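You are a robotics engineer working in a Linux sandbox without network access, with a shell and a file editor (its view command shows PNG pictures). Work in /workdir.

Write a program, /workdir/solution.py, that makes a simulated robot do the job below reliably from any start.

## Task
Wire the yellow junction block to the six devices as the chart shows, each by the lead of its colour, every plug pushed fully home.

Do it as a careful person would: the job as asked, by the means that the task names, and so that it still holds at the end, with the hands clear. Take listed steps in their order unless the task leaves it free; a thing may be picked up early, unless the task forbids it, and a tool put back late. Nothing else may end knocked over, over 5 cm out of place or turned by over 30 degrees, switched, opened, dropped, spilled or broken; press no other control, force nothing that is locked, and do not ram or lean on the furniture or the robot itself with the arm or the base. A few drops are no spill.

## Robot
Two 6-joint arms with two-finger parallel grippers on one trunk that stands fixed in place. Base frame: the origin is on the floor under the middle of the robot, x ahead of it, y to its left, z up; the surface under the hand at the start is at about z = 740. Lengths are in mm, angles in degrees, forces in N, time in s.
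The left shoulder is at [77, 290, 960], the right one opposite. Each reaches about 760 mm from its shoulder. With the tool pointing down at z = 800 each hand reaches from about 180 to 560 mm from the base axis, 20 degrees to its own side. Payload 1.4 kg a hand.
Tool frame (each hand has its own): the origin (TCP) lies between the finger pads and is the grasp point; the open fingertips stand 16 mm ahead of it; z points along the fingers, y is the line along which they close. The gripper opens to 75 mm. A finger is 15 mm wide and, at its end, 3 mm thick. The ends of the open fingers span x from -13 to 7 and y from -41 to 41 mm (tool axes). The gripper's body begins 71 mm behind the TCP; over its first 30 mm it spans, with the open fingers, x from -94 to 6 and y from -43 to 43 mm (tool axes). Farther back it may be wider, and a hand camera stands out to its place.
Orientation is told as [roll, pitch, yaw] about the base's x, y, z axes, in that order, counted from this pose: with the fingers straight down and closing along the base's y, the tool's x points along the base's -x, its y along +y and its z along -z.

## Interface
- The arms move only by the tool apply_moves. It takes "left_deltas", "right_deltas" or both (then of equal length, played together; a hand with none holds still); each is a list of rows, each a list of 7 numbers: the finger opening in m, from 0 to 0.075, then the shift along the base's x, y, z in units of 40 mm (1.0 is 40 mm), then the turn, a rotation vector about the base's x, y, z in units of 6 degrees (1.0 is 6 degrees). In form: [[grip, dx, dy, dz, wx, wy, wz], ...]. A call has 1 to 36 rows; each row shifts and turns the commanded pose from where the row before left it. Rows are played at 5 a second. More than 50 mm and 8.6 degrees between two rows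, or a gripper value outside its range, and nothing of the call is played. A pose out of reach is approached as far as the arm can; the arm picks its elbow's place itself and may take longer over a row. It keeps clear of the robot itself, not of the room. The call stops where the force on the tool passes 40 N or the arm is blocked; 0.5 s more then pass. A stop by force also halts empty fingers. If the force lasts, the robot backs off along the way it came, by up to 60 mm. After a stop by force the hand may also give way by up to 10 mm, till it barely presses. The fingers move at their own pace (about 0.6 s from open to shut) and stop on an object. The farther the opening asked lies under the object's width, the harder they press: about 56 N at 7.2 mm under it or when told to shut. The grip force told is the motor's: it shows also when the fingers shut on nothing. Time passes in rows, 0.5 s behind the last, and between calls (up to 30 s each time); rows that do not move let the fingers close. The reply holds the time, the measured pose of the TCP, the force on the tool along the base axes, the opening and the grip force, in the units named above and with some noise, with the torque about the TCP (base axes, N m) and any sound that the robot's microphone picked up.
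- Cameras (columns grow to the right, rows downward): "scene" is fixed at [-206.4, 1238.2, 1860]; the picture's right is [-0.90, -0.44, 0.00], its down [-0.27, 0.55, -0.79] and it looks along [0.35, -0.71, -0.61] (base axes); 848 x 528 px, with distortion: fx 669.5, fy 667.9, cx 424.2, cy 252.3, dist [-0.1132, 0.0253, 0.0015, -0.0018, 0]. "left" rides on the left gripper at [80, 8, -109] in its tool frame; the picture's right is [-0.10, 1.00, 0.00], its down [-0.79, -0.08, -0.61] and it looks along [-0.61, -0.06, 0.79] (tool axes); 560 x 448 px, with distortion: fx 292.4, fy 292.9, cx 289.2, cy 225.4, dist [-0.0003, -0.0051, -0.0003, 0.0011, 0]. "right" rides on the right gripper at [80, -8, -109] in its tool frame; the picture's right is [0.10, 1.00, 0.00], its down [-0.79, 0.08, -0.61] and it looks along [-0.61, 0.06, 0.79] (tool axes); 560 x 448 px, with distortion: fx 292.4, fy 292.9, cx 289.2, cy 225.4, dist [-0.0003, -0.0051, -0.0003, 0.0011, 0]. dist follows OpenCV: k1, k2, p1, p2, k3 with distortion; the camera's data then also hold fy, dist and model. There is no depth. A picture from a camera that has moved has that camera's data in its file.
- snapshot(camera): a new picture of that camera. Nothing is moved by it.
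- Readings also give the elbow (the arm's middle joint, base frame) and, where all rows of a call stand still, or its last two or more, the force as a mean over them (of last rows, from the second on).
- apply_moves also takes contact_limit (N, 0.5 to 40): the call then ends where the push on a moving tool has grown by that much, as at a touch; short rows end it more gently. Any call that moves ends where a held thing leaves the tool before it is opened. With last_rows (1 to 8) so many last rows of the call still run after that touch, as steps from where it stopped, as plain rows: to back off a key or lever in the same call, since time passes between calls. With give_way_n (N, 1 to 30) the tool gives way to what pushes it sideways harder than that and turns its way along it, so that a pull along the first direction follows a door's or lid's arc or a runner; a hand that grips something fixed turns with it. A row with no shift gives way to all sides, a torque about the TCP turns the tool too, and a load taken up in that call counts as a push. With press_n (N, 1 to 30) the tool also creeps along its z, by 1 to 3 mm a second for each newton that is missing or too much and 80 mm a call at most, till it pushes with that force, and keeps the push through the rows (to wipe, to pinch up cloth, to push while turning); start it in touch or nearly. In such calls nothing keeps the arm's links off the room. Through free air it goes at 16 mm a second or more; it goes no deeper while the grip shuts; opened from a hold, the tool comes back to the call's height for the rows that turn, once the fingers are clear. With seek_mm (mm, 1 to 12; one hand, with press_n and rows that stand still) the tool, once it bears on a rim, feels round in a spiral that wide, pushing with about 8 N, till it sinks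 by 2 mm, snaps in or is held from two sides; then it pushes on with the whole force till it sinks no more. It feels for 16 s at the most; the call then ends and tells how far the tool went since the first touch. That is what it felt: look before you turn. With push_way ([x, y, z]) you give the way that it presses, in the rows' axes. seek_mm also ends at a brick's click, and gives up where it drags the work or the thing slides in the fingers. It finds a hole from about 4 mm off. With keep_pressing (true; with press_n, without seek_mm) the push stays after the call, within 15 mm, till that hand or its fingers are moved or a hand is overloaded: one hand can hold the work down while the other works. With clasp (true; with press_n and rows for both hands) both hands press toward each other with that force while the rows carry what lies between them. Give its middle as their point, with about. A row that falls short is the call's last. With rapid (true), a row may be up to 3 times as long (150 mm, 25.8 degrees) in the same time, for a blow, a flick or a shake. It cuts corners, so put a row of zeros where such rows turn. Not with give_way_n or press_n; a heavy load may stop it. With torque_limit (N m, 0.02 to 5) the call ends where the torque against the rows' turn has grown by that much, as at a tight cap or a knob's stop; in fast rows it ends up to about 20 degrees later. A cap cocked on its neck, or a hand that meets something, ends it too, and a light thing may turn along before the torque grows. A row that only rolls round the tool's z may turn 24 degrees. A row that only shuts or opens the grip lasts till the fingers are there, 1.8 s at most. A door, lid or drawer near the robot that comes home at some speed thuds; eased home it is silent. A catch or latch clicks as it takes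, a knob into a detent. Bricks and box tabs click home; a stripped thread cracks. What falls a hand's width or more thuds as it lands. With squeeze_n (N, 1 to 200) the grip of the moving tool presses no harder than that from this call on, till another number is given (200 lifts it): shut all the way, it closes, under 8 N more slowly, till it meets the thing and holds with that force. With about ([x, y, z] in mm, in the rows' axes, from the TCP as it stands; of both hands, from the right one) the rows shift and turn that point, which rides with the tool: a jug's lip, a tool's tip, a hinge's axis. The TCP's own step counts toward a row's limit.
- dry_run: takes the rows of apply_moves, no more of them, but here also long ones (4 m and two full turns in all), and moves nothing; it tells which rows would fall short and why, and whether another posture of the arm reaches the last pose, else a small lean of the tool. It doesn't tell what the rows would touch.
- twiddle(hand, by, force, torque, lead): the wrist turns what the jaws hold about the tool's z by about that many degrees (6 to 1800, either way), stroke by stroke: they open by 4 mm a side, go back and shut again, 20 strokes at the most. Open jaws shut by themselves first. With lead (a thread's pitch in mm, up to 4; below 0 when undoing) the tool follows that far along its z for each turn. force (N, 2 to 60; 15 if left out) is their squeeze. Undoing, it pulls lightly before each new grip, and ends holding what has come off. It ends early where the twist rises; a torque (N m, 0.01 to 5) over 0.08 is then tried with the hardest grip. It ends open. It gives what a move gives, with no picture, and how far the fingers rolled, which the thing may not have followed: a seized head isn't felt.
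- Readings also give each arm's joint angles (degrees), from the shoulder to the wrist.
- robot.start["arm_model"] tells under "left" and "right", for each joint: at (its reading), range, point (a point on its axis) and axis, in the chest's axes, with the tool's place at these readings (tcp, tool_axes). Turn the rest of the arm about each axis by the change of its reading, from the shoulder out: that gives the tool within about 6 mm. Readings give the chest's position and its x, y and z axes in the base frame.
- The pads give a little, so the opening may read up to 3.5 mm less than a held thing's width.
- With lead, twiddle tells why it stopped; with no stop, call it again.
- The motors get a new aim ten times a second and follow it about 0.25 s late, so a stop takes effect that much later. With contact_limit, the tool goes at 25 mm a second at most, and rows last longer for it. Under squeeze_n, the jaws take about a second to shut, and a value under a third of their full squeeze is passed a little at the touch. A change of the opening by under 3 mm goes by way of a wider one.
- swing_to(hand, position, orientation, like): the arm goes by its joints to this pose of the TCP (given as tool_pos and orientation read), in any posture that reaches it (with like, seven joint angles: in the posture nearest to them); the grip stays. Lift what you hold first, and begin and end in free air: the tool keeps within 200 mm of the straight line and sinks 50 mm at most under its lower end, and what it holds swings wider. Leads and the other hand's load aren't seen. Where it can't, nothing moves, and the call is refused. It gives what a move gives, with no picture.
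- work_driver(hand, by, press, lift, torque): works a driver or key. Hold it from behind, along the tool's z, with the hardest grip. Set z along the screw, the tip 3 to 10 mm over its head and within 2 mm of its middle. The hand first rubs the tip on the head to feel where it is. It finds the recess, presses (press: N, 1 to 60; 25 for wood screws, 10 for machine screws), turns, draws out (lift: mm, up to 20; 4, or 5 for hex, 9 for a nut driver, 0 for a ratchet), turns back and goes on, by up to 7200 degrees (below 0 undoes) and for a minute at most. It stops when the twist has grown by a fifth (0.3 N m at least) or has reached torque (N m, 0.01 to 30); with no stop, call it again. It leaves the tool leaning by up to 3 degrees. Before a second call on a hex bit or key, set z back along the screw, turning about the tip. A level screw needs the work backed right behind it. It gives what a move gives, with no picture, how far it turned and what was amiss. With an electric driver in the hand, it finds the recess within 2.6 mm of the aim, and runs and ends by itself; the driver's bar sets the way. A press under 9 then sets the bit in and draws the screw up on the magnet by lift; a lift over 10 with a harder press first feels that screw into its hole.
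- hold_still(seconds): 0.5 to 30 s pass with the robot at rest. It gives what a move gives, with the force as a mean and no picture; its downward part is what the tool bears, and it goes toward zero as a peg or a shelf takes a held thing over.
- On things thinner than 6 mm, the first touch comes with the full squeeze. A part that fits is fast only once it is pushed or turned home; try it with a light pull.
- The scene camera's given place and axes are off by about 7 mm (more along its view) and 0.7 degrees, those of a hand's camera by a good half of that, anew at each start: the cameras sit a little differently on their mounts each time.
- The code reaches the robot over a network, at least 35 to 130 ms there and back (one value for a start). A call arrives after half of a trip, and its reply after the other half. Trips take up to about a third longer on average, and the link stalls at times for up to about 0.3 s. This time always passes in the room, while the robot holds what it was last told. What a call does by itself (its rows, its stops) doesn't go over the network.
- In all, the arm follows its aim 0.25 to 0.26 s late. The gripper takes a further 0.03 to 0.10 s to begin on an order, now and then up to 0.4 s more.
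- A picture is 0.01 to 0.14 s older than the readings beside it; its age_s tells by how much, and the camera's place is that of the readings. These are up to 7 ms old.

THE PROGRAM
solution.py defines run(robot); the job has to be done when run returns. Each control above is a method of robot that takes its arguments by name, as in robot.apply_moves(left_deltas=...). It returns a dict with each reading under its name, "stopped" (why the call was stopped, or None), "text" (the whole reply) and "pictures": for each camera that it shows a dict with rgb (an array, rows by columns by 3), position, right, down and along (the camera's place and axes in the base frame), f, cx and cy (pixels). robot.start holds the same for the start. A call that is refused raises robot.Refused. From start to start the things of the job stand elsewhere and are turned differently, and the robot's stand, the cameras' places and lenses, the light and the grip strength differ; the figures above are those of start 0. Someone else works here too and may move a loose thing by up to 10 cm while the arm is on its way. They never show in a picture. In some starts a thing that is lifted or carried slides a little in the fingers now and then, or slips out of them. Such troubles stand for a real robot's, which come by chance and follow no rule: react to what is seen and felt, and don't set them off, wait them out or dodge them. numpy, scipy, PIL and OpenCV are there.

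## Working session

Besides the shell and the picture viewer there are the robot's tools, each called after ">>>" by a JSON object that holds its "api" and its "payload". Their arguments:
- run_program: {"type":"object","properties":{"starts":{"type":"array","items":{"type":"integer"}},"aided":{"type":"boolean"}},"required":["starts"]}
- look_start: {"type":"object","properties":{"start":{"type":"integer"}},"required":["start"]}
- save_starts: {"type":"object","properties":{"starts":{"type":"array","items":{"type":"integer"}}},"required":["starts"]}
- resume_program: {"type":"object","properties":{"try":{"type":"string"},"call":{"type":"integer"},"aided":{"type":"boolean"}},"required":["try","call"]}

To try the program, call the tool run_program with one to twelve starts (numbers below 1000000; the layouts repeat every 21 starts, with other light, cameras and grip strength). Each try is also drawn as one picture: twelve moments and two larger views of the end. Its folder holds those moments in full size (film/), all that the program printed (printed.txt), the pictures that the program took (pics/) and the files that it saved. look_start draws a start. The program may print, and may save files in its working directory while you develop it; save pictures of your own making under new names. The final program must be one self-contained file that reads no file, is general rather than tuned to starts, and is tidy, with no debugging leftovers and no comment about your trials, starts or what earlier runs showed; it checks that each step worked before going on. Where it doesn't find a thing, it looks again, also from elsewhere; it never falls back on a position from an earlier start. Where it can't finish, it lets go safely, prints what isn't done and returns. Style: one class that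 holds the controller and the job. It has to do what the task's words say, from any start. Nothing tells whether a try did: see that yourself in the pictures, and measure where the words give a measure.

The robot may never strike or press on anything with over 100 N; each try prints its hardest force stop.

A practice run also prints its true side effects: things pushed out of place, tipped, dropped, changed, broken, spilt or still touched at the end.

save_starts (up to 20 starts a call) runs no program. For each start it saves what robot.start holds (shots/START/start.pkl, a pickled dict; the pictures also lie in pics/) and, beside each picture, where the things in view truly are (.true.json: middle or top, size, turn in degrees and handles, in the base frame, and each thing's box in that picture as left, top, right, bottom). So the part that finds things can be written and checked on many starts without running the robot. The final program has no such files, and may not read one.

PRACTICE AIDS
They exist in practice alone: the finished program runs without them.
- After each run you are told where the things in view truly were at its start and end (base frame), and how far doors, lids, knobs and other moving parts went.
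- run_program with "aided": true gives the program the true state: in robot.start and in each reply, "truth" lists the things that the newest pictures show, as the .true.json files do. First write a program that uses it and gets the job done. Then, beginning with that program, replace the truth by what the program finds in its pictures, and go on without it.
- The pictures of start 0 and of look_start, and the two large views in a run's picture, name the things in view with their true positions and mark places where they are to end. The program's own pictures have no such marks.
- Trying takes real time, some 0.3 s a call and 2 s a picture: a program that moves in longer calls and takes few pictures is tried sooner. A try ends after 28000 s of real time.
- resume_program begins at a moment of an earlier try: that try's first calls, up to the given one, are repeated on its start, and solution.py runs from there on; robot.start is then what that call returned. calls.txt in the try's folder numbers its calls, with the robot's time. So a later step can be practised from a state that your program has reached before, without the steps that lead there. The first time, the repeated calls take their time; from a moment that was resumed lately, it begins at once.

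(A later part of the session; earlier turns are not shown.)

```bash
cd /workdir && cat src/c_ctrl.py; sed -n 278,296p src/d_job.py
```

```text
class Wiring:
    """The controller of the two arms, and the job."""

    def __init__(self, robot):
        self.robot = robot
        self.reply = robot.start
        chest = frame(Rotation.from_matrix(np.transpose(self.reply["chest axes"])).as_matrix(),
                      self.reply["chest position"])
        self.arms = {}
        for hand, told in self.reply["arm_model"].items():
            axes = np.array([unit(np.array(told["axis"][j])) for j in JOINTS]) @ chest[:3, :3].T
            tool = frame(Rotation.from_matrix(np.transpose(told["tool_axes"])).as_matrix(), told["tcp"])
            model = SimpleNamespace(axes=axes, points=carry(chest, told["point"])[JOINTS], tool=chest @ tool,
                                    angles=np.array(told["at"])[JOINTS], limits=np.array(told["range"])[JOINTS])
            self.arms[hand] = SimpleNamespace(model=model, aim=self.reading(hand), grip=OPEN, mount=None,
                                              offsets=np.zeros(12), mount_error=np.zeros(6), fingertips=None)
        self.sag = np.array([0, 0.25, 0, 0.4, 0.4, 0])     # degrees per N m
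        self.station = frame(place=(0, 0, BENCH_Z))      # in the base frame
        self.sockets = []                                # y of each; the first six are the block's
        self.wanted = {}                                 # colour that belongs in each socket
        self.pluggers = {}                               # hands that can plug into each socket
        self.pushed = set()                              # sockets that a plug was pushed into
        self.home = set()                                # those of them that are still filled
        self.firm = set()                                # those pressed home since a lead was last handled
        self.heard = ""                                  # what the last move told
        self.sights = []                                 # the latest pictures of the whole bench
        self.tries = []                                  # what was tried where
        self.views = []                                  # pictures that the calibration rests on

    # ------------------------------------------------------------ where the hands are

    def reading(self, hand):
        """The tool's pose in the base frame, as the motors tell it."""
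        turn = Rotation.from_euler("xyz", self.reply[hand + "_orientation"], degrees=True).as_matrix()
        return frame(turn @ np.diag([-1.0, 1, -1]), self.reply[hand + "_tool_pos"])

    def joints(self, hand, pose):
        """Joint readings, finer than told, for a pose that was just read."""
        told = np.array(self.reply[hand + "_joint angles"])[JOINTS]
        angles = backward(self.arms[hand].model, pose, told)
        return told if angles is None else angles

    def joint_error(self, hand, angles, weight=None):
        """How far the joints truly stand from their readings."""
        arm = self.arms[hand]
        weight = hand_weight(arm.model, angles) if weight is None else weight
        return arm.offsets[:6] + arm.offsets[6:] * (angles - USUAL_POSTURE) / 50 + self.sag * weight

    def true_pose(self, hand, angles, weight=None):
        angles = angles + self.joint_error(hand, angles, weight)
        return inverse(self.station) @ forward(self.arms[hand].model, angles)[0]

    def tool(self, hand):
        return self.true_pose(hand, self.joints(hand, self.reading(hand)))

    def mount(self, hand):
        """The camera's pose in the tool frame."""
        arm = self.arms[hand]
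        return arm.mount @ frame(spin(arm.mount_error[3:]), arm.mount_error[:3])

    def camera(self, view):
        return self.true_pose(view.hand, view.angles, view.weight) @ self.mount(view.hand)

    def posture(self, hand, pose, margin=1.0):
        """Joint readings at which the tool truly is at `pose`, or None if the arm can't get there."""
        arm = self.arms[hand]
        goal = self.station @ pose
        bearing = -SIDE[hand] * heading(goal[:3, 3] - arm.model.points[0])
        twist = bearing + SIDE[hand] * heading(np.cross(goal[:3, 1], Z))
        angles = backward(arm.model, goal, np.r_[bearing, USUAL_POSTURE[1:5], twist])
        if angles is None:
            return None
        angles = angles - self.joint_error(hand, angles - self.joint_error(hand, angles))
        inside = (angles > arm.model.limits[:, 0] + margin) & (angles < arm.model.limits[:, 1] - margin)
        return angles if inside.all() else None

    # ------------------------------------------------------------ moving

    def play(self, hand, rows, **options):
        """Plays rows of (shift in mm, turn in degrees); returns why they were cut short, if they were."""
        arm = self.arms[hand]
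        deltas = [[arm.grip / 1000, *map(float, shift / 40), *map(float, turn / 6)] for shift, turn in rows]
        self.heard, cut_short = "", None
        while deltas and not cut_short:
            try:
                self.reply = self.robot.apply_moves(**{hand + "_deltas": deltas[:36]}, **options)
            except self.robot.Refused as refusal:
                raise Trouble(f"a move was refused: {refusal}") from refusal
            self.heard += self.reply["text"]
            cut_short = self.reply["stopped"] or ("out of reach" if "out of reach" in self.reply["text"] else None)
            deltas = deltas[36:]
        if "pop" in self.heard:
            self.firm.clear()
        for shift, turn in rows:
            arm.aim = frame(spin(turn) @ arm.aim[:3, :3], arm.aim[:3, 3] + shift)
        if cut_short:
            arm.aim = self.reading(hand)
        return cut_short

    def follow(self, hand, aims, step=40, rest=0, **options):
        """Takes the arm's command through `aims`, at most `step` mm a row, and rests for `rest` rows."""
        rows = []
        for last, aim in zip([self.arms[hand].aim, *aims], aims):
            shift, turn = gap(last, aim)
            count = int(max(np.linalg.norm(shift) / step, np.linalg.norm(turn) / 6)) + 1
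            rows += [(shift / count, turn / count)] * count
        return self.play(hand, rows + [(STILL, STILL)] * rest, **options)

    def aim_for(self, hand, pose, point=STILL, force=0):
        """The command under which the soft arm rests at `pose` while the tool's `point` pushes along x with `force`."""
        model = self.arms[hand].model
        angles = self.posture(hand, pose)
        if angles is None:
            raise Trouble(f"the {hand} hand cannot reach {pose[:3, 3].round()}")
        tool, axes, points = forward(model, angles)
        torque = np.einsum("ij,ij->i", axes, np.cross(carry(tool, point) - points, self.station[:3, 0] * force))
        give = GIVE * torque / 1000
        return forward(model, angles + np.sign(give) * np.interp(np.abs(give), (0, 12, 25), (0, 12, 16.5)))[0]

    def move(self, hand, *poses, step=30, grip=None, **options):
        """Takes the tool through `poses`; returns why it was cut short, if it was."""
        aims = [self.aim_for(hand, pose) for pose in poses]
        if grip is not None:
            self.arms[hand].grip = grip
        return self.follow(hand, aims, step, **options)

    def go(self, hand, *poses, **options):
        cut_short = self.move(hand, *poses, **options)
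        if cut_short:
            raise Trouble(f"the {hand} hand was stopped: {cut_short}")

    def go_by(self, hand, shift, **options):
        return self.follow(hand, [shifted(self.arms[hand].aim, self.station[:3, :3] @ shift)], **options)

    def settle(self, hand, pose):
        """Makes up for what the arm trails behind its command."""
        for _ in range(3):
            shift = gap(self.tool(hand), pose)[0] * (0.4, 1, 1)
            if np.linalg.norm(shift) < 1.2:
                break
            self.go_by(hand, 0.7 * shift, rest=2)

    def set_grip(self, hand, grip):
        self.move(hand, grip=grip, rest=1)

    def visit(self, hand, pose, grip=OPEN):
        """Takes the empty hand to a pose in free air, if it reaches that.

        A stop leaves the arm's command known only roughly; resting here, the arm shows it again.
        """
        if self.posture(hand, pose) is None:
            return False
        self.move(hand, pose, grip=grip, rest=2)
        self.arms[hand].aim = between(self.arms[hand].aim, self.reading(hand), 0.4)
        return True

    def park(self, hand):
        self.visit(hand, inverse(self.station) @ tool_pose((330, SIDE[hand] * 320, 985), 8))

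    def look(self, hand):
        picture = self.robot.snapshot(camera=hand)["pictures"][hand]
        axes = np.stack([picture["right"], picture["down"], picture["along"]], 1)
        given = frame(Rotation.from_matrix(axes).as_matrix(), picture["position"])
        arm = self.arms[hand]
        if arm.mount is None:
            arm.mount = inverse(self.reading(hand)) @ given
        angles = self.joints(hand, given @ inverse(arm.mount))
        return SimpleNamespace(hand=hand, lens=picture, rgb=picture["rgb"].astype(np.float32), angles=angles,
                               weight=hand_weight(arm.model, angles), opening=self.reply[hand + "_width"], sockets={})

    # ------------------------------------------------------------ calibration

    def socket(self, index):
        return np.array([0, self.sockets[index], SOCKET_Z])

    def fit(self):
        """Fits the station's place, the arms' joint offsets and the cameras' mounts to the views."""
        def pack():
            return np.concatenate([self.station[:3, 3], [heading(self.station[:3, 0])], self.sag]
                                  + [np.r_[arm.offsets, arm.mount_error] for arm in self.arms.values()]
                                  + [self.sockets[6:]])

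        def unpack(values):
            self.station, self.sag = frame(spin(values[3] * Z), values[:3]), values[4:10]
            for arm, own in zip(self.arms.values(), values[10:46].reshape(2, 18)):
                arm.offsets, arm.mount_error = own[:12], own[12:]
            self.sockets[6:] = values[46:]

        def misfit(values):
            unpack(values)
            off = [project(view.lens, self.camera(view), [self.socket(k) for k in view.sockets])
                   - list(view.sockets.values()) for view in self.views]
            for hand, arm in self.arms.items():
                if arm.fingertips is not None:
                    lens, points, pixels = arm.fingertips
                    off.append(3 * (project(lens, self.mount(hand), points) - pixels))
            off = np.concatenate(off).ravel() / 0.6
            return np.r_[off / (1 + (off / 4) ** 2) ** 0.25, (values - usual) / spread]

        start = pack()
        usual = np.r_[start[:2], BENCH_Z, 0, 0, 0.25, 0, 0.4, 0.4, 0, np.zeros(36), start[46:]]
        spread = np.r_[200, 200, 0.3, 10, 0.01, 0.05, 0.05, 0.15, 0.2, 0.01,
                       np.tile([2] * 6 + [0.4] * 6 + [4] * 3 + [0.4] * 3, 2), np.full(len(start) - 46, 50)]
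        unpack(least_squares(misfit, start, method="lm", x_scale=np.minimum(spread, 2), ftol=1e-4).x)

    def find_block(self, view):
        """Finds the block's six sockets in a picture, however far off the arm's readings are."""
        hsv = cv2.cvtColor(view.rgb / 255, cv2.COLOR_RGB2HSV)
        yellow = (np.abs(hsv[..., 0] - 50) < 14) & (hsv[..., 1] > 0.5)
        yellow = cv2.morphologyEx(yellow.astype(np.uint8), cv2.MORPH_OPEN, np.ones((7, 7), np.uint8))
        count, _, stats, centres = cv2.connectedComponentsWithStats(yellow)
        if count < 2:
            return False
        if not self.views:
            middle = on_plane(view.lens, self.camera(view), centres[1 + stats[1:, 4].argmax()], Z, 45)[0]
            self.station = shifted(self.station, (middle - 15 * X) * (1, 1, 0))
            self.sockets = list(SOCKET_PITCH * (2.5 - np.arange(6)))
        places, pixels = rings_in(view.lens, self.camera(view), 200, -200, 80)
        row = find_block_row(places)
        if row is None:
            return False
        view.sockets = dict(enumerate(pixels[row]))
        self.views.append(view)
        self.fit()
        return True

    def add_view(self, view):
        """Adds the sockets that a picture shows to the calibration; unknown ones are devices'."""
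        for reach in (12, 4):
            places, pixels = rings_in(view.lens, self.camera(view))
            view.sockets = {}
            for (y, z), pixel in zip(places, pixels):
                off = np.hypot(np.array(self.sockets) - y, z - SOCKET_Z)
                if off.min() < reach:
                    view.sockets[int(off.argmin())] = pixel
                elif reach == 4 and abs(z - SOCKET_Z) < 3 and off.min() > 45:
                    view.sockets[len(self.sockets)] = pixel
                    self.sockets.append(y)
            self.views = [other for other in self.views if other is not view]
            if len(view.sockets) < 2:
                return
            self.views.append(view)
            self.fit()

    def find_fingertips(self, hand):
        """The open fingertips in the hand's own pictures tell where its camera sits."""
        views = [view for view in self.views if view.hand == hand]
        greys = np.percentile([view.rgb.mean(2) for view in views], (100, 90, 75), axis=0)
        points, pixels = FINGERTIP + np.outer([-1, 1], (OPEN / 2 + 1.5) * Y), []
        for near in project(views[0].lens, self.arms[hand].mount, points):
            found = [pixel for pixel in (find_fingertip(grey, near) for grey in greys) if pixel is not None]
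            agreed = [one for one, other in combinations(found, 2) if np.linalg.norm(one - other) < 1.5]
            pixels += agreed[:1]
        if len(pixels) == 2:
            self.arms[hand].fingertips = views[0].lens, points, np.array(pixels)
            self.fit()

    def seek_block(self, hand):
        for x, y, z, lean in ((360, 60, 960, 45), (330, 0, 1000, 35), (350, 150, 1000, 35), (340, 60, 920, 40)):
            self.visit(hand, inverse(self.station) @ tool_pose((x, SIDE[hand] * y, z), lean))
            view = self.look(hand)
            if self.find_block(view):
                return self.add_view(view)
        raise Trouble("the junction block was not found")

    def study_boxes(self, hand, aside):
        """Looks at the sockets from many sides, which calibrates the arm and its camera."""
        side = SIDE[hand]
        if all(view.hand != hand for view in self.views):
            self.seek_block(hand)
        for x, y, z, lean, yaw in ((-130, -30, 130, 45, -15), (-170, 30, 85, 30, 25), (-80, 130, 85, 42, 0),
                                   (-200, 170, 85, 30, -25), (-90, 290, 90, 42, 0), (-190, 340, 110, 32, -10),
                                   (-170, 220, 200, 30, 0)):
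            if self.visit(hand, tool_pose((x, side * (y + aside), z + aside / 2), lean, side * yaw)):
                self.add_view(self.look(hand))
        self.find_fingertips(hand)
        self.park(hand)

    # ------------------------------------------------------------ reading the chart

    def hidden(self, view):
        return hand_mask(view.lens, self.mount(view.hand), view.opening)

    def labels(self, socket):
        """The lettering under a device's socket, from each picture that shows it well."""
        points = grid(np.array([0, self.sockets[socket] + 26, 21]), -Y / 3, -Z / 3, 157, 60)
        for view in self.views:
            pixels = project(view.lens, self.camera(view), points)
            if (sample(self.hidden(view), pixels) < 0.5).all() and np.linalg.norm(pixels[0, 0] - pixels[0, -1]) > 45:
                yield lettering(sample(view.rgb, pixels))

    def read_chart(self):
        """Learns which colour belongs in each socket: the chart's names are matched with the devices' labels.

        One name may stay unread, if neither it nor the device that is left over is like any other.
        """
        labels = [np.reshape(list(self.labels(socket)), (-1, 96 * 20)) for socket in range(6, len(self.sockets))]
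        alike = np.zeros((6, len(labels)))
        for (pitch, y), hand in product(((8, 70), (4, 110), (12, 25)), SIDE):
            camera = frame(spin(-pitch * Y) @ np.transpose([Y, Z, X]), (-300, y, 260))
            self.visit(hand, camera @ inverse(self.mount(hand)), grip=4)
            view = self.look(hand)
            self.park(hand)
            rows = chart_rows(view.rgb, self.hidden(view))
            if rows is None:
                self.note('chart none')
                continue
            colours, words = rows
            alike = np.maximum(alike, np.transpose([(own @ words.T).max(0, initial=0) for own in labels]))
            order, devices = linear_sum_assignment(-alike)
            self.note('chart', colours, np.round(self.sockets)[devices + 6], alike[order, devices].round(2), np.sort(alike.ravel())[-7].round(2))
            unread = alike[order, devices] < 0.7
            disputed = (alike[unread] > 0.6).any() or (alike[:, devices[unread]] > 0.6).any()
            if unread.sum() <= (len(labels) == 6) and not disputed:
                self.wanted = dict(zip([*range(6), *map(int, devices + 6)], colours * 2))
                return

    def prepare(self):
        """Finds all sockets, calibrates both arms on them and reads the chart."""
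        for hand in SIDE:
            self.park(hand)
        for aside in (0, 20, 40):
            for hand in SIDE:
                self.study_boxes(hand, aside)
            if len(self.sockets) >= 12 and (aside or all(arm.fingertips for arm in self.arms.values())):
                self.read_chart()
            if self.wanted:
                self.pluggers = {k: [hand for hand in SIDE if self.can_plug(hand, k)] for k in self.wanted}
                return
        raise Trouble("the chart could not be read" if len(self.sockets) >= 12 else "not all sockets were found")

    def press(self, hand, hold, place, forces, trail=STILL):
        """Pushes the held plug at `place` along x with one force after the other; returns how deep it reads."""
        aims = [self.aim_for(hand, frame(place=place) @ inverse(hold), hold[:3, 3], force) for force in forces]
        self.follow(hand, [shifted(aim, trail) for aim in aims])
        return (self.tool(hand) @ hold)[0, 3]

    def pull_out(self, hand, hold, place):
        for force in range(6, 27, 4):
            depth = self.press(hand, hold, place, [2 - force, -force, -force])
            self.note('pull', force, depth.round(1), 'pop' in self.heard)
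            if depth < -20:
                self.go(hand, frame(place=place - 30 * X) @ inverse(hold))
                return
        self.press(hand, hold, place, [-12, *PUSH, *EASE_OFF])
        self.let_go(hand)
        raise Trouble(f"the plug in the {hand} hand is stuck")

    def bears_pull(self, hand, hold, place, trail):
```

```bash
cd /workdir && sed -n 1,110p src/a_head.py; cat src/dev.py; cat exp.py; cat build.sh final.py
```

```text
"""Wires the junction block to the six devices as the chart shows.

Places are in mm in the station frame: its origin is on the bench under the middle
of the block's front face, x points into the sockets, y to the left and z up.
Poses are 4 x 4 matrices.
"""
from collections import Counter
from contextlib import suppress
from functools import lru_cache, partial
from itertools import combinations, permutations, product
from types import SimpleNamespace

import cv2
import numpy as np
from scipy.optimize import least_squares, linear_sum_assignment
from scipy.spatial.transform import Rotation

SIDE = {"left": 1, "right": -1}
JOINTS = [0, 1, 3, 4, 5, 6]        # the readings that stand for real joints
USUAL_POSTURE = np.array([20.0, 25, 105, 30, 95, 20])
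BENCH_Z = 740.0                    # in the base frame, refined by the cameras
SOCKET_Z = 38.0
SOCKET_PITCH = 38.0
OPEN = 75.0
FINGERTIP = np.array([6.5, 0.0, 16.0])   # rear corner of the fingertips, tool frame
X, Y, Z = np.eye(3)
STILL = np.zeros(3)
LEAN = 25.0                        # of the fingers, so that they clear the boxes
STEEP = 10.0                       # a lean that reaches nearer to the trunk
HOLD_AT = -25.0                    # where along a plug the fingertips' rear corner comes down
AJAR = 26.0                        # the opening that goes round one plug
PLUG_WIDTHS = (10.5, 15.0)         # what the opening reads on a plug
CARRY_Z = 75.0
HOIST_Z = 590.0                    # a lead that is held this high by one plug hangs free
CABLE = 430.0                      # length between the plugs
BOX_TOP = 72.0
TOUCH_Z = 2.5                      # height of FINGERTIP when the pads touch the bench
DROOP = 0.8                        # how much lower than reckoned a held plug's pin is
SEAT = -3.5                        # x of the collar's front when a plug is home
PUSH = [2, 4, 6, 8, 10, 12, 14, 15, 15, 15]    # forces in N, a row each
LIGHT_PULL = [11, 7, 3, 0, -2, -4, -4, -4]
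EASE_OFF = [11, 7, 4, 2, 1, 1]
ROCKING = (0, 5, 10, -3, -6, 14)   # tilts that free a wedged pin
RESCUE = 3.5                       # the least cost of taking a lead by its cable
GIVE = np.array([0.2, 0.2, 0.2, 6.1, 5.6, 5.7])   # degrees that each joint yields per N m


class Trouble(Exception):
    """A step did not work."""


# ---------------------------------------------------------------- geometry

def unit(v):
    return v / np.linalg.norm(v)


def spin(vector):
    """Rotation matrix of a rotation vector in degrees."""
    return cv2.Rodrigues(np.radians(np.asarray(vector, float)))[0]


def turn_of(matrix):
    """Rotation vector, in degrees, of a rotation matrix."""
    return Rotation.from_matrix(matrix).as_rotvec(degrees=True)


def frame(rotation=np.eye(3), place=(0, 0, 0)):
    pose = np.eye(4)
    pose[:3, :3], pose[:3, 3] = rotation, place
    return pose


def inverse(pose):
    return frame(pose[:3, :3].T, -pose[:3, :3].T @ pose[:3, 3])


def carry(pose, points):
    return np.asarray(points, float) @ pose[:3, :3].T + pose[:3, 3]


def shifted(pose, by):
    return frame(pose[:3, :3], pose[:3, 3] + by)


def tool_pose(place, lean=0.0, yaw=0.0, roll=0.0):
    """Fingers down, leant forward by `lean` and then turned by `yaw` degrees."""
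    return frame(spin(yaw * Z) @ spin(-lean * Y) @ spin(roll * X) @ np.diag([-1.0, 1, -1]), place)


def gap(pose, goal):
    """Shift and turn that take `pose` to `goal`."""
    return goal[:3, 3] - pose[:3, 3], turn_of(goal[:3, :3] @ pose[:3, :3].T)


def between(pose, goal, share):
    shift, turn = gap(pose, goal)
    return frame(spin(share * turn) @ pose[:3, :3], pose[:3, 3] + share * shift)


def heading(direction):
    return np.degrees(np.arctan2(direction[1], direction[0]))


def level(yaw):
    return np.array([np.cos(np.radians(yaw)), np.sin(np.radians(yaw)), 0.0])


def forward(model, angles):
    """Tool pose, joint axes and points on them for six joint angles."""


import pickle, time
SPY=False
class Dev(Wiring):
    def __init__(s, robot):
        s.log=[]; s.out=open('dev.txt','w')
        s.aided='truth' in robot.start
        class R:
            def __getattr__(_,k): return getattr(robot,k)
            def snapshot(_,**o):
                s.snap=robot.snapshot(**o); return s.snap
        super().__init__(R())
    def say(s,*a):
        print(*a,file=s.out,flush=True)
    def play(s, h, rows, **o):
        r=super().play(h,rows,**o); R=s.reply
        T=s.tool(h); e=gap(s.reading(h),s.arms[h].aim)
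        s.say('  t',R['time'],h[0],'n',len(rows),o,'tcp',T[:3,3].round(1),'lag',e[0].round(1),'F',R[h+'_contact_force'],'w',R[h+'_width'],R[h+'_grip_force'],(R['stopped'] or '')[:110], *[l for l in s.heard.split('\n') if not l.startswith(('left_','right_','chest','time','left joints','right joints','stopped'))])
        return r
    def look(s,h,tag=''):
        v=super().look(h); v.tag=tag; v.time=s.reply['time']
        v.truth=None
        s.log.append(SimpleNamespace(**{**v.__dict__,'rgb':None,'lens':{k:x for k,x in v.lens.items() if k!='rgb'}})); s.say('LOOK',len(s.log)-1,h,tag)
        return v
    def truth(s):
        r=s.robot.snapshot(camera='scene'); out=[]
        for t in r.get('truth',[]):
            if 'plug' in t['name']:
                out.append((t['name'].split()[0],carry(inverse(s.station),t['centre']),t['yaw']+90-heading(s.station[:3,0]),t['tilt']))
        return out
    def note(s,*a):
        s.say('#',s.reply['time'],*a)
    def check(s,h,hold,colour,tag):
        if not (s.aided and SPY): return
        v=s.look(h,tag+' '+colour); v.hold=hold; v.colour=colour
        c=carry(s.tool(h)@hold,-18*X)
        tr=[(n,p,y,t) for n,p,y,t in s.truths(v) if n==colour and np.linalg.norm(p-c)<40]
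        v.truth=tr; v.model=c
        s.say('#   ',tag,'model',c.round(1),'truth',[(p.round(1).tolist(),round(y),t) for n,p,y,t in tr])
    def spy(s,colour,h,tag,n=1):
        if not s.aided: return
        for k in range(n):
            s.robot.snapshot(camera='scene'); T=s.tool(h)[:3,3]
            s.say('#   ',tag,'tcp',T.round(),[(p.round().tolist(),round(y),t) for n_,p,y,t in s.truths(None) if n_==colour and np.linalg.norm(p-T)>60])
            if k<n-1: s.go_by(h,STILL,2)
    def truths(s,v):
        return [(t['name'].split()[0],carry(inverse(s.station),t['centre']),t['yaw']+90-heading(s.station[:3,0]),t['tilt']) for t in s.snap.get('truth',[]) if 'plug' in t['name']]
    def dump(s,name='log.pkl'):
        st={k:v for k,v in s.__dict__.items() if k not in('robot','out','reply','log','views','snap','sights','aided','popped','heard')}
        def slim(v):
            d=dict(v.__dict__); d['rgb']=None; return SimpleNamespace(**d)
        st['views']=[slim(v) for v in s.views]; st['log']=[slim(v) for v in s.log]
        st['reply']={k:v for k,v in s.reply.items() if k!='pictures'}
        pickle.dump(st,open(name,'wb'))
    def restore(s,name):
        st=pickle.load(open(name,'rb')); st.pop('reply'); st.pop('log'); s.__dict__.update(st)
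        for v in s.views: v.rgb=v.lens['rgb'].astype(np.float32)
    def report(s):
        s.say('station',s.station[:3,3].round(1),round(heading(s.station[:3,0]),2),'sag',s.sag.round(2),'sockets',np.round(s.sockets,1))
        for h,a in s.arms.items(): s.say(h,a.offsets.round(2),a.mount_error.round(2),None if a.fingertips is None else a.fingertips[2].round(1).tolist())
        s.say('views',[(len(v.sockets),round(float(np.abs(project(v.lens,s.camera(v),[s.socket(k) for k in v.sockets])-list(v.sockets.values())).max()),1)) for v in s.views])
np.set_printoptions(suppress=True,linewidth=200)
import glob, json
class Replay(Dev):
    """rebuilds the calibration from the pictures of an earlier run"""
    todo=None
    def rebuild(s,run):
        for h in SIDE: Wiring.look(s,h)
        s.todo=[f for f in sorted(glob.glob(f'/workdir/runs/{run}/pics/*.png')) if not f.split('/')[-1].startswith('000')]
        Wiring.prepare(s); s.todo=None
        for h in SIDE: s.arms[h].aim=s.reading(h); s.arms[h].grip=OPEN
    def visit(s,h,pose,grip=OPEN):
        if s.todo is None: return super().visit(h,pose,grip)
        s.arms[h].grip=grip
        return s.posture(h,pose) is not None
    def look(s,h,tag=''):
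        if s.todo is None: return super().look(h,tag)
        f=s.todo.pop(0); assert h in f,(h,f)
        p=json.load(open(f[:-4]+'.json')); p['rgb']=np.ascontiguousarray(cv2.imread(f)[...,::-1]); arm=s.arms[h]
        goal=frame(Rotation.from_matrix(np.stack([p['right'],p['down'],p['along']],1)).as_matrix(),p['position'])@inverse(arm.mount)
        b=-SIDE[h]*heading(goal[:3,3]-arm.model.points[0]); t=b+SIDE[h]*heading(np.cross(goal[:3,1],Z))
        a=backward(arm.model,goal,np.r_[b,USUAL_POSTURE[1:5],t])
        return SimpleNamespace(hand=h,lens=p,rgb=p['rgb'].astype(np.float32),angles=a,weight=hand_weight(arm.model,a),opening=arm.grip,sockets={})
    def odd(s,h,tag):
        r=s.robot.snapshot(camera=h)
        s.note('ODD',tag,[(t['name'][:3],[int(c) for c in t['centre']],int(t['yaw']),t['tilt']) for t in r.get('truth',[]) if 'plug' in t['name'] and t['centre'][0]<514])
class Run(Replay):
    spy=False
    def play(s,h,rows,**o):
        r=super().play(h,rows,**o)
        if s.spy: s.odd(h,f'{len(rows)} {o} w{s.reply[h+"_width"]} F{s.reply[h+"_contact_force"]}')
        return r
    def work(s):
        s.rebuild('029_start703'); s.report()
        s.pushed=set(range(12)); s.home=set(range(12)); s.dump('cal.pkl')
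        s.odd('left','start')
        s.spy=True
        s.press_all([k for k in range(12) if s.sockets[k]>40])
        s.spy=False
        for h in SIDE:
            for y in (60,270):
                for x,z,lean in ((-60,115,5),(-50,110,15),(-90,90,25)):
                    if s.visit(h,tool_pose((x,SIDE[h]*y,z),lean)): s.look(h,f'top {x} {y} {z} {lean}')
            s.park(h)
        s.odd('left','end')
def run(robot):
    d=Run(robot)
    try: d.work()
    finally: d.dump()
cd /workdir; cat src/a_*.py $(ls src/b_*.py 2>/dev/null) src/c_*.py $(ls src/d_*.py 2>/dev/null) src/dev.py > lib.py; cat lib.py exp.py > solution.py; python3 -m py_compile solution.py
import re,ast
text=''.join(open(f'/workdir/src/{n}.py').read() for n in ('a_head','b_plug','b_zchart','c_ctrl','d_job'))
text=''.join(l for l in text.splitlines(True) if not re.match(r'\s*self\.(note|check)\(',l))
text=text.rstrip('\n')+'\n\n\ndef run(robot):\n    Wiring(robot).work()\n'
open('/workdir/solution.py','w').write(text)
tree=ast.parse(text)
for n,l in enumerate(text.split('\n'),1):
    if len(l)>120: print('long',n,len(l),l.strip()[:70])
names=[n.id for n in ast.walk(tree) if isinstance(n,ast.Name) and isinstance(n.ctx,ast.Load)]
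attrs=[n.attr for n in ast.walk(tree) if isinstance(n,ast.Attribute) and isinstance(n.ctx,ast.Load)]
for n in tree.body:
    own=[]
    if isinstance(n,(ast.Import,ast.ImportFrom)): own=[a.asname or a.name for a in n.names]
    elif isinstance(n,ast.Assign): own=[x.id for t in n.targets for x in ast.walk(t) if isinstance(x,ast.Name)]
    elif isinstance(n,(ast.FunctionDef,ast.ClassDef)): own=[n.name]
    for o in own:
        if o not in names and o!='run': print('unused',o)
    if isinstance(n,ast.ClassDef):
        for f in n.body:
            if isinstance(f,ast.FunctionDef) and f.name not in attrs and f.name!='__init__': print('unused method',f.name)
for f in ast.walk(tree):
    if isinstance(f,ast.FunctionDef):
        st={n.id for n in ast.walk(f) if isinstance(n,ast.Name) and isinstance(n.ctx,ast.Store)}|{a.arg for a in f.args.args}
        ld={n.id for n in ast.walk(f) if isinstance(n,ast.Name) and isinstance(n.ctx,ast.Load)}
        for u in st-ld-{'_','self'}: print('unused local',f.name,u)
import builtins
glob={'run'}|set(dir(builtins))
for n in ast.walk(tree):
    if isinstance(n,(ast.Import,ast.ImportFrom)): glob|={a.asname or a.name for a in n.names}
    if isinstance(n,ast.Name) and isinstance(n.ctx,ast.Store): glob.add(n.id)
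    if isinstance(n,(ast.FunctionDef,ast.ClassDef)): glob.add(n.name)
    if isinstance(n,ast.arg): glob.add(n.arg)
    if isinstance(n,ast.ExceptHandler): glob.add(n.name)
print('undefined',set(names)-glob)
selfattrs={n.attr for n in ast.walk(tree) if isinstance(n,ast.Attribute) and isinstance(n.value,ast.Name) and n.value.id=='self' and isinstance(n.ctx,ast.Load)}
known={n.attr for n in ast.walk(tree) if isinstance(n,ast.Attribute) and isinstance(n.ctx,ast.Store)}|glob
print('unknown attrs',selfattrs-known, 'lines',text.count('\n'))
```

```bash
cd /workdir && ls runs | tail -30; cat endview.py; cut -c1-260 runs/030*/dev.txt | head -120
```

```text
022_start312
022_start314
023_start420
023_start423
023_start425
023_start429
023_start434
023_start439
024_start203
025_start423
026_start439
027_start505
027_start506
027_start508
027_start512
027_start514
027_start516
028_start514
028_start601
028_start604
028_start605
028_start610
028_start615
029_start703
029_start706
029_start709
029_start710
029_start711
029_start713
030_start703
import sys, glob, cv2, numpy as np
out, runs = sys.argv[1], sys.argv[2:]
tiles=[]
for r in runs:
    f=sorted(glob.glob(f'runs/{r}/pics/*_right.png'), key=lambda p:int(p.split('/')[-1].split('_')[0]))[-2]
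    im=cv2.imread(f)[::-1,::-1]
    im=im[130:330, 20:540]
    im=cv2.resize(im,None,fx=1.5,fy=1.5,interpolation=cv2.INTER_CUBIC)
    im=np.ascontiguousarray(im)
    cv2.putText(im,r,(5,18),cv2.FONT_HERSHEY_SIMPLEX,0.6,(255,255,255),2)
    tiles.append(im)
if len(tiles)%2: tiles.append(tiles[0]*0)
cv2.imwrite(out,np.vstack([np.hstack(tiles[i:i+2]) for i in range(0,len(tiles),2)]))
# 1007.6 chart ['grey', 'orange', 'green', 'purple', 'black', 'yellow'] [-191.  344.  268.  191. -345. -268.] [0.97 0.98 0.98 0.93 0.96 0.96] 0.25
station [528.2  19.5 739.4] -0.32 sag [ 0.    0.27 -0.03  0.12  0.45  0.  ] sockets [  95.    57.    19.   -19.   -57.   -95.   267.5  190.8 -268.2 -191.2 -345.4  344.4]
left [-0.17 -1.58  0.68 -0.44 -2.03  0.65  0.28  0.13  0.   -0.15  0.27 -0.2 ] [-3.06 -3.47 -3.03 -0.23  0.57  0.08] [[214.1, 202.0], [368.1, 188.8]]
right [ 0.2  -0.75 -0.31  1.72  2.85  2.22 -0.24 -0.16 -0.07 -0.3  -0.28 -0.44] [-2.08  0.17 -3.57 -0.13  0.42  0.08] [[214.4, 182.8], [368.0, 195.5]]
views [(10, 0.7), (9, 0.4), (5, 1.5), (8, 0.9), (7, 0.7), (5, 0.9), (8, 0.4), (9, 0.3), (10, 0.7), (9, 0.7), (5, 1.5), (7, 0.9), (6, 0.7), (4, 1.1), (8, 0.4), (9, 0.5)]
# 1007.6 ODD start [('gre', [513, -166, 779], -91, 92), ('gre', [513, 293, 779], -90, 94)]
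  t 1025.4 l n 14 {} tcp [-39.1  54.6  79.2] lag [-0.2  2.4  1.3] F [-2.3, 1.8, 0.6] w 26.2 0.0 
# 1025.4 ODD 14 {} w26.2 F[-2.3, 1.8, 0.6] [('gre', [513, -166, 779], -91, 92), ('gre', [513, 293, 779], -90, 94)]
  t 1028.0 l n 10 {'contact_limit': 9} tcp [-29.3  55.8  51.5] lag [-0.1  1.2 -1. ] F [-1.4, 0.5, 1.3] w 26.2 0.0 
# 1028.0 ODD 10 {'contact_limit': 9} w26.2 F[-1.4, 0.5, 1.3] [('gre', [513, -166, 779], -91, 92), ('gre', [513, 293, 779], -90, 94)]
  t 1029.2 l n 3 {} tcp [-29.4  56.1  50.6] lag [ 0.   1.8 -0.8] F [-0.8, 0.2, 0.8] w 26.2 0.1 
# 1029.2 ODD 3 {} w26.2 F[-0.8, 0.2, 0.8] [('gre', [513, -166, 779], -91, 92), ('gre', [513, 293, 779], -90, 94)]
  t 1030.2 l n 1 {} tcp [-29.6  57.   50.6] lag [ 0.2  0.9 -0.8] F [0.1, -0.3, 1.2] w 12.4 51.2 
# 1030.2 ODD 1 {} w12.4 F[0.1, -0.3, 1.2] [('gre', [513, -166, 779], -91, 92), ('gre', [513, 293, 779], -90, 94)]
# 1030.2 width 12.4
  t 1034.0 l n 16 {} tcp [-29.1  57.8  50.8] lag [ 5.7 -1.3  1.1] F [0.1, -1.0, 2.9] w 12.4 51.1 
# 1034.0 ODD 16 {} w12.4 F[0.1, -1.0, 2.9] [('gre', [513, -166, 779], -91, 92), ('gre', [513, 293, 779], -90, 94)]
# 1034.0 push home 1 0.5 False
  t 1035.0 l n 1 {} tcp [-25.4  56.3  51.4] lag [2.  0.2 0.4] F [-1.0, 0.6, 0.0] w 26.5 0.0 
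# 1035.0 ODD 1 {} w26.5 F[-1.0, 0.6, 0.0] [('gre', [513, -166, 779], -91, 92), ('gre', [513, 293, 779], -90, 94)]
  t 1036.5 l n 4 {} tcp [-42.9  53.7 117.7] lag [0.2 2.6 2.3] F [0.4, 0.2, -0.6] w 26.5 0.0 
# 1036.5 ODD 4 {} w26.5 F[0.4, 0.2, -0.6] [('gre', [513, -166, 779], -91, 92), ('gre', [513, 293, 779], -90, 94)]
  t 1038.3 l n 6 {} tcp [-38.7  93.2  80.6] lag [-0.6  1.8 -0.1] F [-2.5, 0.6, -0.1] w 26.5 0.0 
# 1038.3 ODD 6 {} w26.5 F[-2.5, 0.6, -0.1] [('gre', [513, -166, 779], -91, 92), ('gre', [513, 293, 779], -90, 94)]
  t 1040.9 l n 10 {'contact_limit': 9} tcp [-28.1  93.9  50.2] lag [-1.3  1.1  0.3] F [-1.7, 1.0, 0.5] w 26.5 0.0 
# 1040.9 ODD 10 {'contact_limit': 9} w26.5 F[-1.7, 1.0, 0.5] [('gre', [513, -166, 779], -91, 92), ('gre', [513, 293, 779], -90, 94)]
  t 1042.2 l n 3 {} tcp [-28.2  94.2  50.3] lag [-1.5  1.6  0.4] F [1.2, -0.3, 0.9] w 26.5 0.0 
# 1042.2 ODD 3 {} w26.5 F[1.2, -0.3, 0.9] [('gre', [513, -166, 779], -91, 92), ('gre', [513, 293, 779], -90, 94)]
  t 1043.2 l n 1 {} tcp [-28.6  94.9  50.3] lag [-1.1  0.9  0.5] F [3.5, -1.3, 0.7] w 12.7 51.3 
# 1043.2 ODD 1 {} w12.7 F[3.5, -1.3, 0.7] [('gre', [513, -166, 779], -91, 92), ('gre', [513, 293, 779], -90, 94)]
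# 1043.2 width 12.7
  t 1047.0 l n 16 {} tcp [-28.4  94.6  50.5] lag [ 4.9 -0.1  2.3] F [0.6, -1.3, -2.5] w 12.7 50.7 
# 1047.0 ODD 16 {} w12.7 F[0.6, -1.3, -2.5] [('gre', [513, -166, 779], -91, 92), ('gre', [513, 293, 779], -90, 94)]
# 1047.0 push home 0 0.2 False
  t 1048.0 l n 1 {} tcp [-24.3  93.2  51.2] lag [0.8 1.3 1.6] F [-1.1, 0.8, -0.3] w 25.7 0.0 
# 1048.0 ODD 1 {} w25.7 F[-1.1, 0.8, -0.3] [('gre', [513, -166, 779], -91, 92), ('gre', [513, 293, 779], -90, 94)]
  t 1049.6 l n 4 {} tcp [-40.3  91.5 118. ] lag [-1.4  1.8  2. ] F [3.8, -2.4, -1.1] w 25.7 0.1 
# 1049.6 ODD 4 {} w25.7 F[3.8, -2.4, -1.1] [('gre', [513, -166, 779], -91, 92), ('gre', [513, 293, 779], -90, 94)]
  t 1051.8 l n 8 {} tcp [-38.3 188.8  79.8] lag [-1.1  2.1  0.7] F [-1.1, 0.2, 1.3] w 25.7 0.1 
# 1051.8 ODD 8 {} w25.7 F[-1.1, 0.2, 1.3] [('gre', [513, -166, 779], -91, 92), ('gre', [513, 293, 779], -90, 94)]
  t 1054.5 l n 10 {'contact_limit': 9} tcp [-32.5 189.8  50.6] lag [ 3.1  0.9 -0. ] F [-2.2, 1.1, 1.1] w 25.7 0.1 
# 1054.5 ODD 10 {'contact_limit': 9} w25.7 F[-2.2, 1.1, 1.1] [('gre', [513, -166, 779], -91, 92), ('gre', [513, 293, 779], -90, 94)]
  t 1055.7 l n 3 {} tcp [-31.6 190.8  50.5] lag [3.1 0.6 0.1] F [-2.2, 0.1, 0.6] w 25.7 0.1 
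# 1055.7 ODD 3 {} w25.7 F[-2.2, 0.1, 0.6] [('gre', [513, -166, 779], -91, 92), ('gre', [513, 293, 779], -90, 94)]
  t 1056.8 l n 1 {} tcp [-30.8 190.6  50.4] lag [2.3 0.8 0.1] F [0.2, 0.9, 0.7] w 12.4 50.9 
# 1056.8 ODD 1 {} w12.4 F[0.2, 0.9, 0.7] [('gre', [513, -166, 779], -91, 92), ('gre', [513, 293, 779], -90, 94)]
# 1056.8 width 12.4
  t 1060.6 l n 16 {} tcp [-30.4 190.5  50.4] lag [8.6 0.1 2.4] F [-3.5, 2.4, 1.9] w 12.4 50.9 
# 1060.6 ODD 16 {} w12.4 F[-3.5, 2.4, 1.9] [('gre', [513, -166, 779], -91, 92), ('gre', [513, 293, 779], -90, 94)]
# 1060.6 push home 7 0.4 False
  t 1061.4 l n 1 {} tcp [-22.  188.6  53.2] lag [ 0.2  2.1 -0.4] F [2.6, -0.6, 0.5] w 26.5 0.0 
# 1061.4 ODD 1 {} w26.5 F[2.6, -0.6, 0.5] [('gre', [513, -166, 779], -91, 92), ('gre', [513, 293, 779], -90, 94)]
  t 1062.8 l n 4 {} tcp [-39.1 188.1 118.4] lag [-0.5  0.8  1.6] F [0.4, -1.1, -1.4] w 26.5 0.0 
# 1062.8 ODD 4 {} w26.5 F[0.4, -1.1, -1.4] [('gre', [513, -166, 779], -91, 92), ('gre', [513, 293, 779], -90, 94)]
  t 1064.8 l n 7 {} tcp [-38.6 267.8  81. ] lag [-0.8 -0.3 -0.5] F [-2.7, -0.3, 0.7] w 26.5 0.1 
# 1064.8 ODD 7 {} w26.5 F[-2.7, -0.3, 0.7] [('gre', [513, -166, 779], -91, 92), ('gre', [513, 293, 779], -90, 94)]
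  t 1067.4 l n 10 {'contact_limit': 9} tcp [-28.3 266.2  50.9] lag [-1.   1.3 -0.3] F [-1.9, 0.2, 0.5] w 26.5 0.2 
# 1067.4 ODD 10 {'contact_limit': 9} w26.5 F[-1.9, 0.2, 0.5] [('gre', [513, -166, 779], -91, 92), ('gre', [513, 293, 779], -90, 94)]
  t 1068.6 l n 3 {} tcp [-29.  267.1  49.8] lag [-0.6  1.4  0.5] F [0.6, -0.3, 0.0] w 26.5 0.0 
# 1068.6 ODD 3 {} w26.5 F[0.6, -0.3, 0.0] [('gre', [513, -166, 779], -91, 92), ('gre', [513, 293, 779], -90, 94)]
  t 1069.8 l n 1 {} tcp [-27.9 267.8  50.2] lag [-1.7  0.7  0.1] F [1.1, -0.3, 0.7] w 12.4 50.7 
# 1069.8 ODD 1 {} w12.4 F[1.1, -0.3, 0.7] [('gre', [513, -166, 779], -91, 92), ('gre', [513, 292, 778], -89, 94)]
# 1069.8 width 12.4
  t 1073.7 l n 16 {} tcp [-27.4 267.9  50.4] lag [4.6 0.4 2.2] F [-0.3, 0.6, -0.5] w 12.4 50.9 
# 1073.7 ODD 16 {} w12.4 F[-0.3, 0.6, -0.5] [('gre', [513, -166, 779], -91, 92)]
# 1073.7 push home 6 0.5 False
  t 1079.3 l n 1 {} tcp [-24.6 268.2  51.4] lag [1.8 0.2 1.2] F [-2.2, 0.7, 0.1] w 26.5 0.2 
# 1079.3 ODD 1 {} w26.5 F[-2.2, 0.7, 0.1] [('gre', [513, -166, 779], -91, 92)]
  t 1080.7 l n 4 {} tcp [-40.4 268.4 119. ] lag [-1.4 -0.3  1. ] F [-3.5, 0.3, -0.9] w 26.5 0.0 
# 1080.7 ODD 4 {} w26.5 F[-3.5, 0.3, -0.9] [('gre', [513, -166, 779], -91, 92)]
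  t 1082.7 l n 7 {} tcp [-38.9 342.9  80.2] lag [-0.5  1.5  0.3] F [-3.0, 0.1, 0.0] w 26.5 0.0 
# 1082.7 ODD 7 {} w26.5 F[-3.0, 0.1, 0.0] [('gre', [513, -166, 779], -91, 92)]
  t 1085.3 l n 10 {'contact_limit': 9} tcp [-31.9 344.   52.6] lag [ 2.6  0.4 -2. ] F [-4.9, -0.1, 6.2] w 26.2 0.1 
# 1085.3 ODD 10 {'contact_limit': 9} w26.2 F[-4.9, -0.1, 6.2] [('gre', [513, -166, 779], -91, 92), ('ora', [513, 370, 777], 100, 99)]
  t 1086.5 l n 3 {} tcp [-32.5 344.4  51. ] lag [ 3.9  0.3 -1.9] F [-3.8, -0.4, 5.4] w 26.2 0.1 
# 1086.5 ODD 3 {} w26.2 F[-3.8, -0.4, 5.4] [('gre', [513, -166, 779], -91, 92), ('ora', [513, 370, 776], 101, 99)]
  t 1087.7 l n 3 {} tcp [-31.9 344.2  50. ] lag [ 4.1  0.5 -1.2] F [-4.9, -1.1, 4.5] w 26.5 0.1 
# 1087.7 ODD 3 {} w26.5 F[-4.9, -1.1, 4.5] [('gre', [513, -166, 779], -91, 92), ('ora', [513, 370, 776], 102, 100)]
  t 1088.8 l n 1 {} tcp [-33.7 343.4  49.9] lag [0. 0. 0.] F [-2.1, -1.2, 1.0] w 12.7 47.7 stopped in row 1 (left hand): the force on the tool passed its limit at 40 N (the readings are from after the  stops so far: 1, the hardest at 40 N
# 1088.8 ODD 1 {} w12.7 F[-2.1, -1.2, 1.0] [('gre', [513, -166, 779], -91, 92), ('ora', [513, 369, 777], -136, 98)]
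# 1088.8 width 12.7
  t 1092.7 l n 16 {} tcp [-33.5 343.   49.6] lag [6.6 0.8 2.7] F [-1.1, -1.0, 1.3] w 12.7 48.1  stops so far: 1, the hardest at 40 N
# 1092.7 ODD 16 {} w12.7 F[-1.1, -1.0, 1.3] [('gre', [513, -166, 779], -91, 92), ('ora', [513, 369, 777], -141, 99)]
# 1092.7 push home 11 0.5 False
  t 1094.1 l n 1 {} tcp [-34.5 344.2  49.7] lag [ 7.6 -0.4  2.6] F [-0.1, -0.1, 0.9] w 25.9 0.3  stops so far: 1, the hardest at 40 N
# 1094.1 ODD 1 {} w25.9 F[-0.1, -0.1, 0.9] [('gre', [513, -166, 779], -91, 92), ('ora', [513, 369, 777], -142, 98)]
  t 1095.5 l n 4 {} tcp [-50.3 343.5 117.9] lag [-1.   0.6  2.1] F [0.4, 0.2, -1.3] w 25.7 0.1  stops so far: 1, the hardest at 40 N
# 1095.5 ODD 4 {} w25.7 F[0.4, 0.2, -1.3] [('gre', [513, -166, 779], -91, 92), ('ora', [513, 369, 778], -125, 95)]
  t 1097.9 l n 9 {} tcp [-196.5  301.2  245.7] lag [-3.4 -1.7 -0.1] F [1.2, 0.3, -0.5] w 74.5 0.0  stops so far: 1, the hardest at 40 N
# 1097.9 ODD 9 {} w74.5 F[1.2, 0.3, -0.5] [('gre', [513, -166, 779], -91, 92), ('ora', [513, 369, 778], -125, 95)]
  t 1099.1 r n 3 {} tcp [-196.4 -340.7  245.4] lag [0.1 0.1 0.2] F [-2.0, -0.1, -0.7] w 75.1 0.0  stops so far: 1, the hardest at 40 N
# 1099.1 ODD 3 {} w75.1 F[-2.0, -0.1, -0.7] [('gre', [513, -166, 779], -91, 92), ('ora', [513, 369, 778], -125, 95)]
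  t 1102.3 l n 13 {} tcp [-61.4  59.8 115.1] lag [ 1.4  0.2 -0. ] F [-3.7, 1.7, -0.5] w 74.5 0.1  stops so far: 1, the hardest at 40 N
LOOK 0 left top -60 60 115 5
  t 1103.7 l n 4 {} tcp [-49.5  59.8 109.2] lag [-0.4  0.2  0.8] F [2.4, -0.6, -0.1] w 74.5 0.2  stops so far: 1, the hardest at 40 N
LOOK 1 left top -50 60 110 15
  t 1105.1 l n 4 {} tcp [-88.6  59.2  88.8] lag [-1.4  0.8  1.2] F [0.3, -1.8, 0.2] w 74.5 0.1  stops so far: 1, the hardest at 40 N
LOOK 2 left top -90 60 90 25
  t 1107.8 l n 10 {} tcp [-60.3 269.8 117.2] lag [ 0.3  0.2 -2.2] F [-2.8, 0.3, 0.5] w 74.5 0.0  stops so far: 1, the hardest at 40 N
LOOK 3 left top -60 270 115 5
  t 1109.2 l n 4 {} tcp [-50.6 269.6 110.3] lag [ 0.6  0.4 -0.3] F [2.3, 0.3, -0.3] w 74.5 0.1  stops so far: 1, the hardest at 40 N
LOOK 4 left top -50 270 110 15
  t 1110.6 l n 4 {} tcp [-89.6 270.5  90.5] lag [-0.4 -0.5 -0.5] F [2.7, 0.2, -0.1] w 74.5 0.0  stops so far: 1, the hardest at 40 N
LOOK 5 left top -90 270 90 25
  t 1113.0 l n 9 {} tcp [-199.3  299.9  245.1] lag [-0.7 -0.5  0.5] F [-2.1, -0.4, -1.4] w 74.5 0.1  stops so far: 1, the hardest at 40 N
  t 1116.3 r n 14 {} tcp [-59.3 -58.4 116.8] lag [-0.7 -1.6 -1.9] F [-4.5, -2.6, -1.1] w 75.1 0.1  stops so far: 1, the hardest at 40 N
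LOOK 6 right top -60 60 115 5
  t 1117.9 r n 4 {} tcp [-51.9 -60.3 109.5] lag [1.9 0.3 0.5] F [4.7, 2.4, 0.1] w 75.1 0.0  stops so far: 1, the hardest at 40 N
LOOK 7 right top -50 60 110 15
  t 1119.3 r n 4 {} tcp [-89.9 -58.4  90.1] lag [-0.1 -1.6 -0. ] F [1.1, 2.0, -0.2] w 75.1 0.1  stops so far: 1, the hardest at 40 N
LOOK 8 right top -90 60 90 25
  t 1122.0 r n 10 {} tcp [ -59.1 -270.7  114.3] lag [-0.9  0.7  0.7] F [-2.0, -0.6, 1.6] w 75.1 0.2  stops so far: 1, the hardest at 40 N
LOOK 9 right top -60 270 115 5
  t 1123.4 r n 4 {} tcp [ -50.4 -270.4  108.3] lag [0.3 0.4 1.7] F [1.9, 0.4, -0.6] w 75.1 0.0  stops so far: 1, the hardest at 40 N
LOOK 10 right top -50 270 110 15
  t 1124.8 r n 4 {} tcp [ -90.1 -271.4   88.8] lag [0.  1.4 1.2] F [2.0, -0.5, 0.0] w 75.1 0.2  stops so far: 1, the hardest at 40 N
LOOK 11 right top -90 270 90 25
  t 1127.2 r n 9 {} tcp [-195.3 -339.8  247.7] lag [-0.9 -0.8 -2.1] F [-0.7, 1.2, -0.7] w 75.1 0.0  stops so far: 1, the hardest at 40 N
# 1127.2 ODD end [('gre', [513, -166, 779], -91, 92), ('ora', [513, 369, 778], -125, 95)]
```

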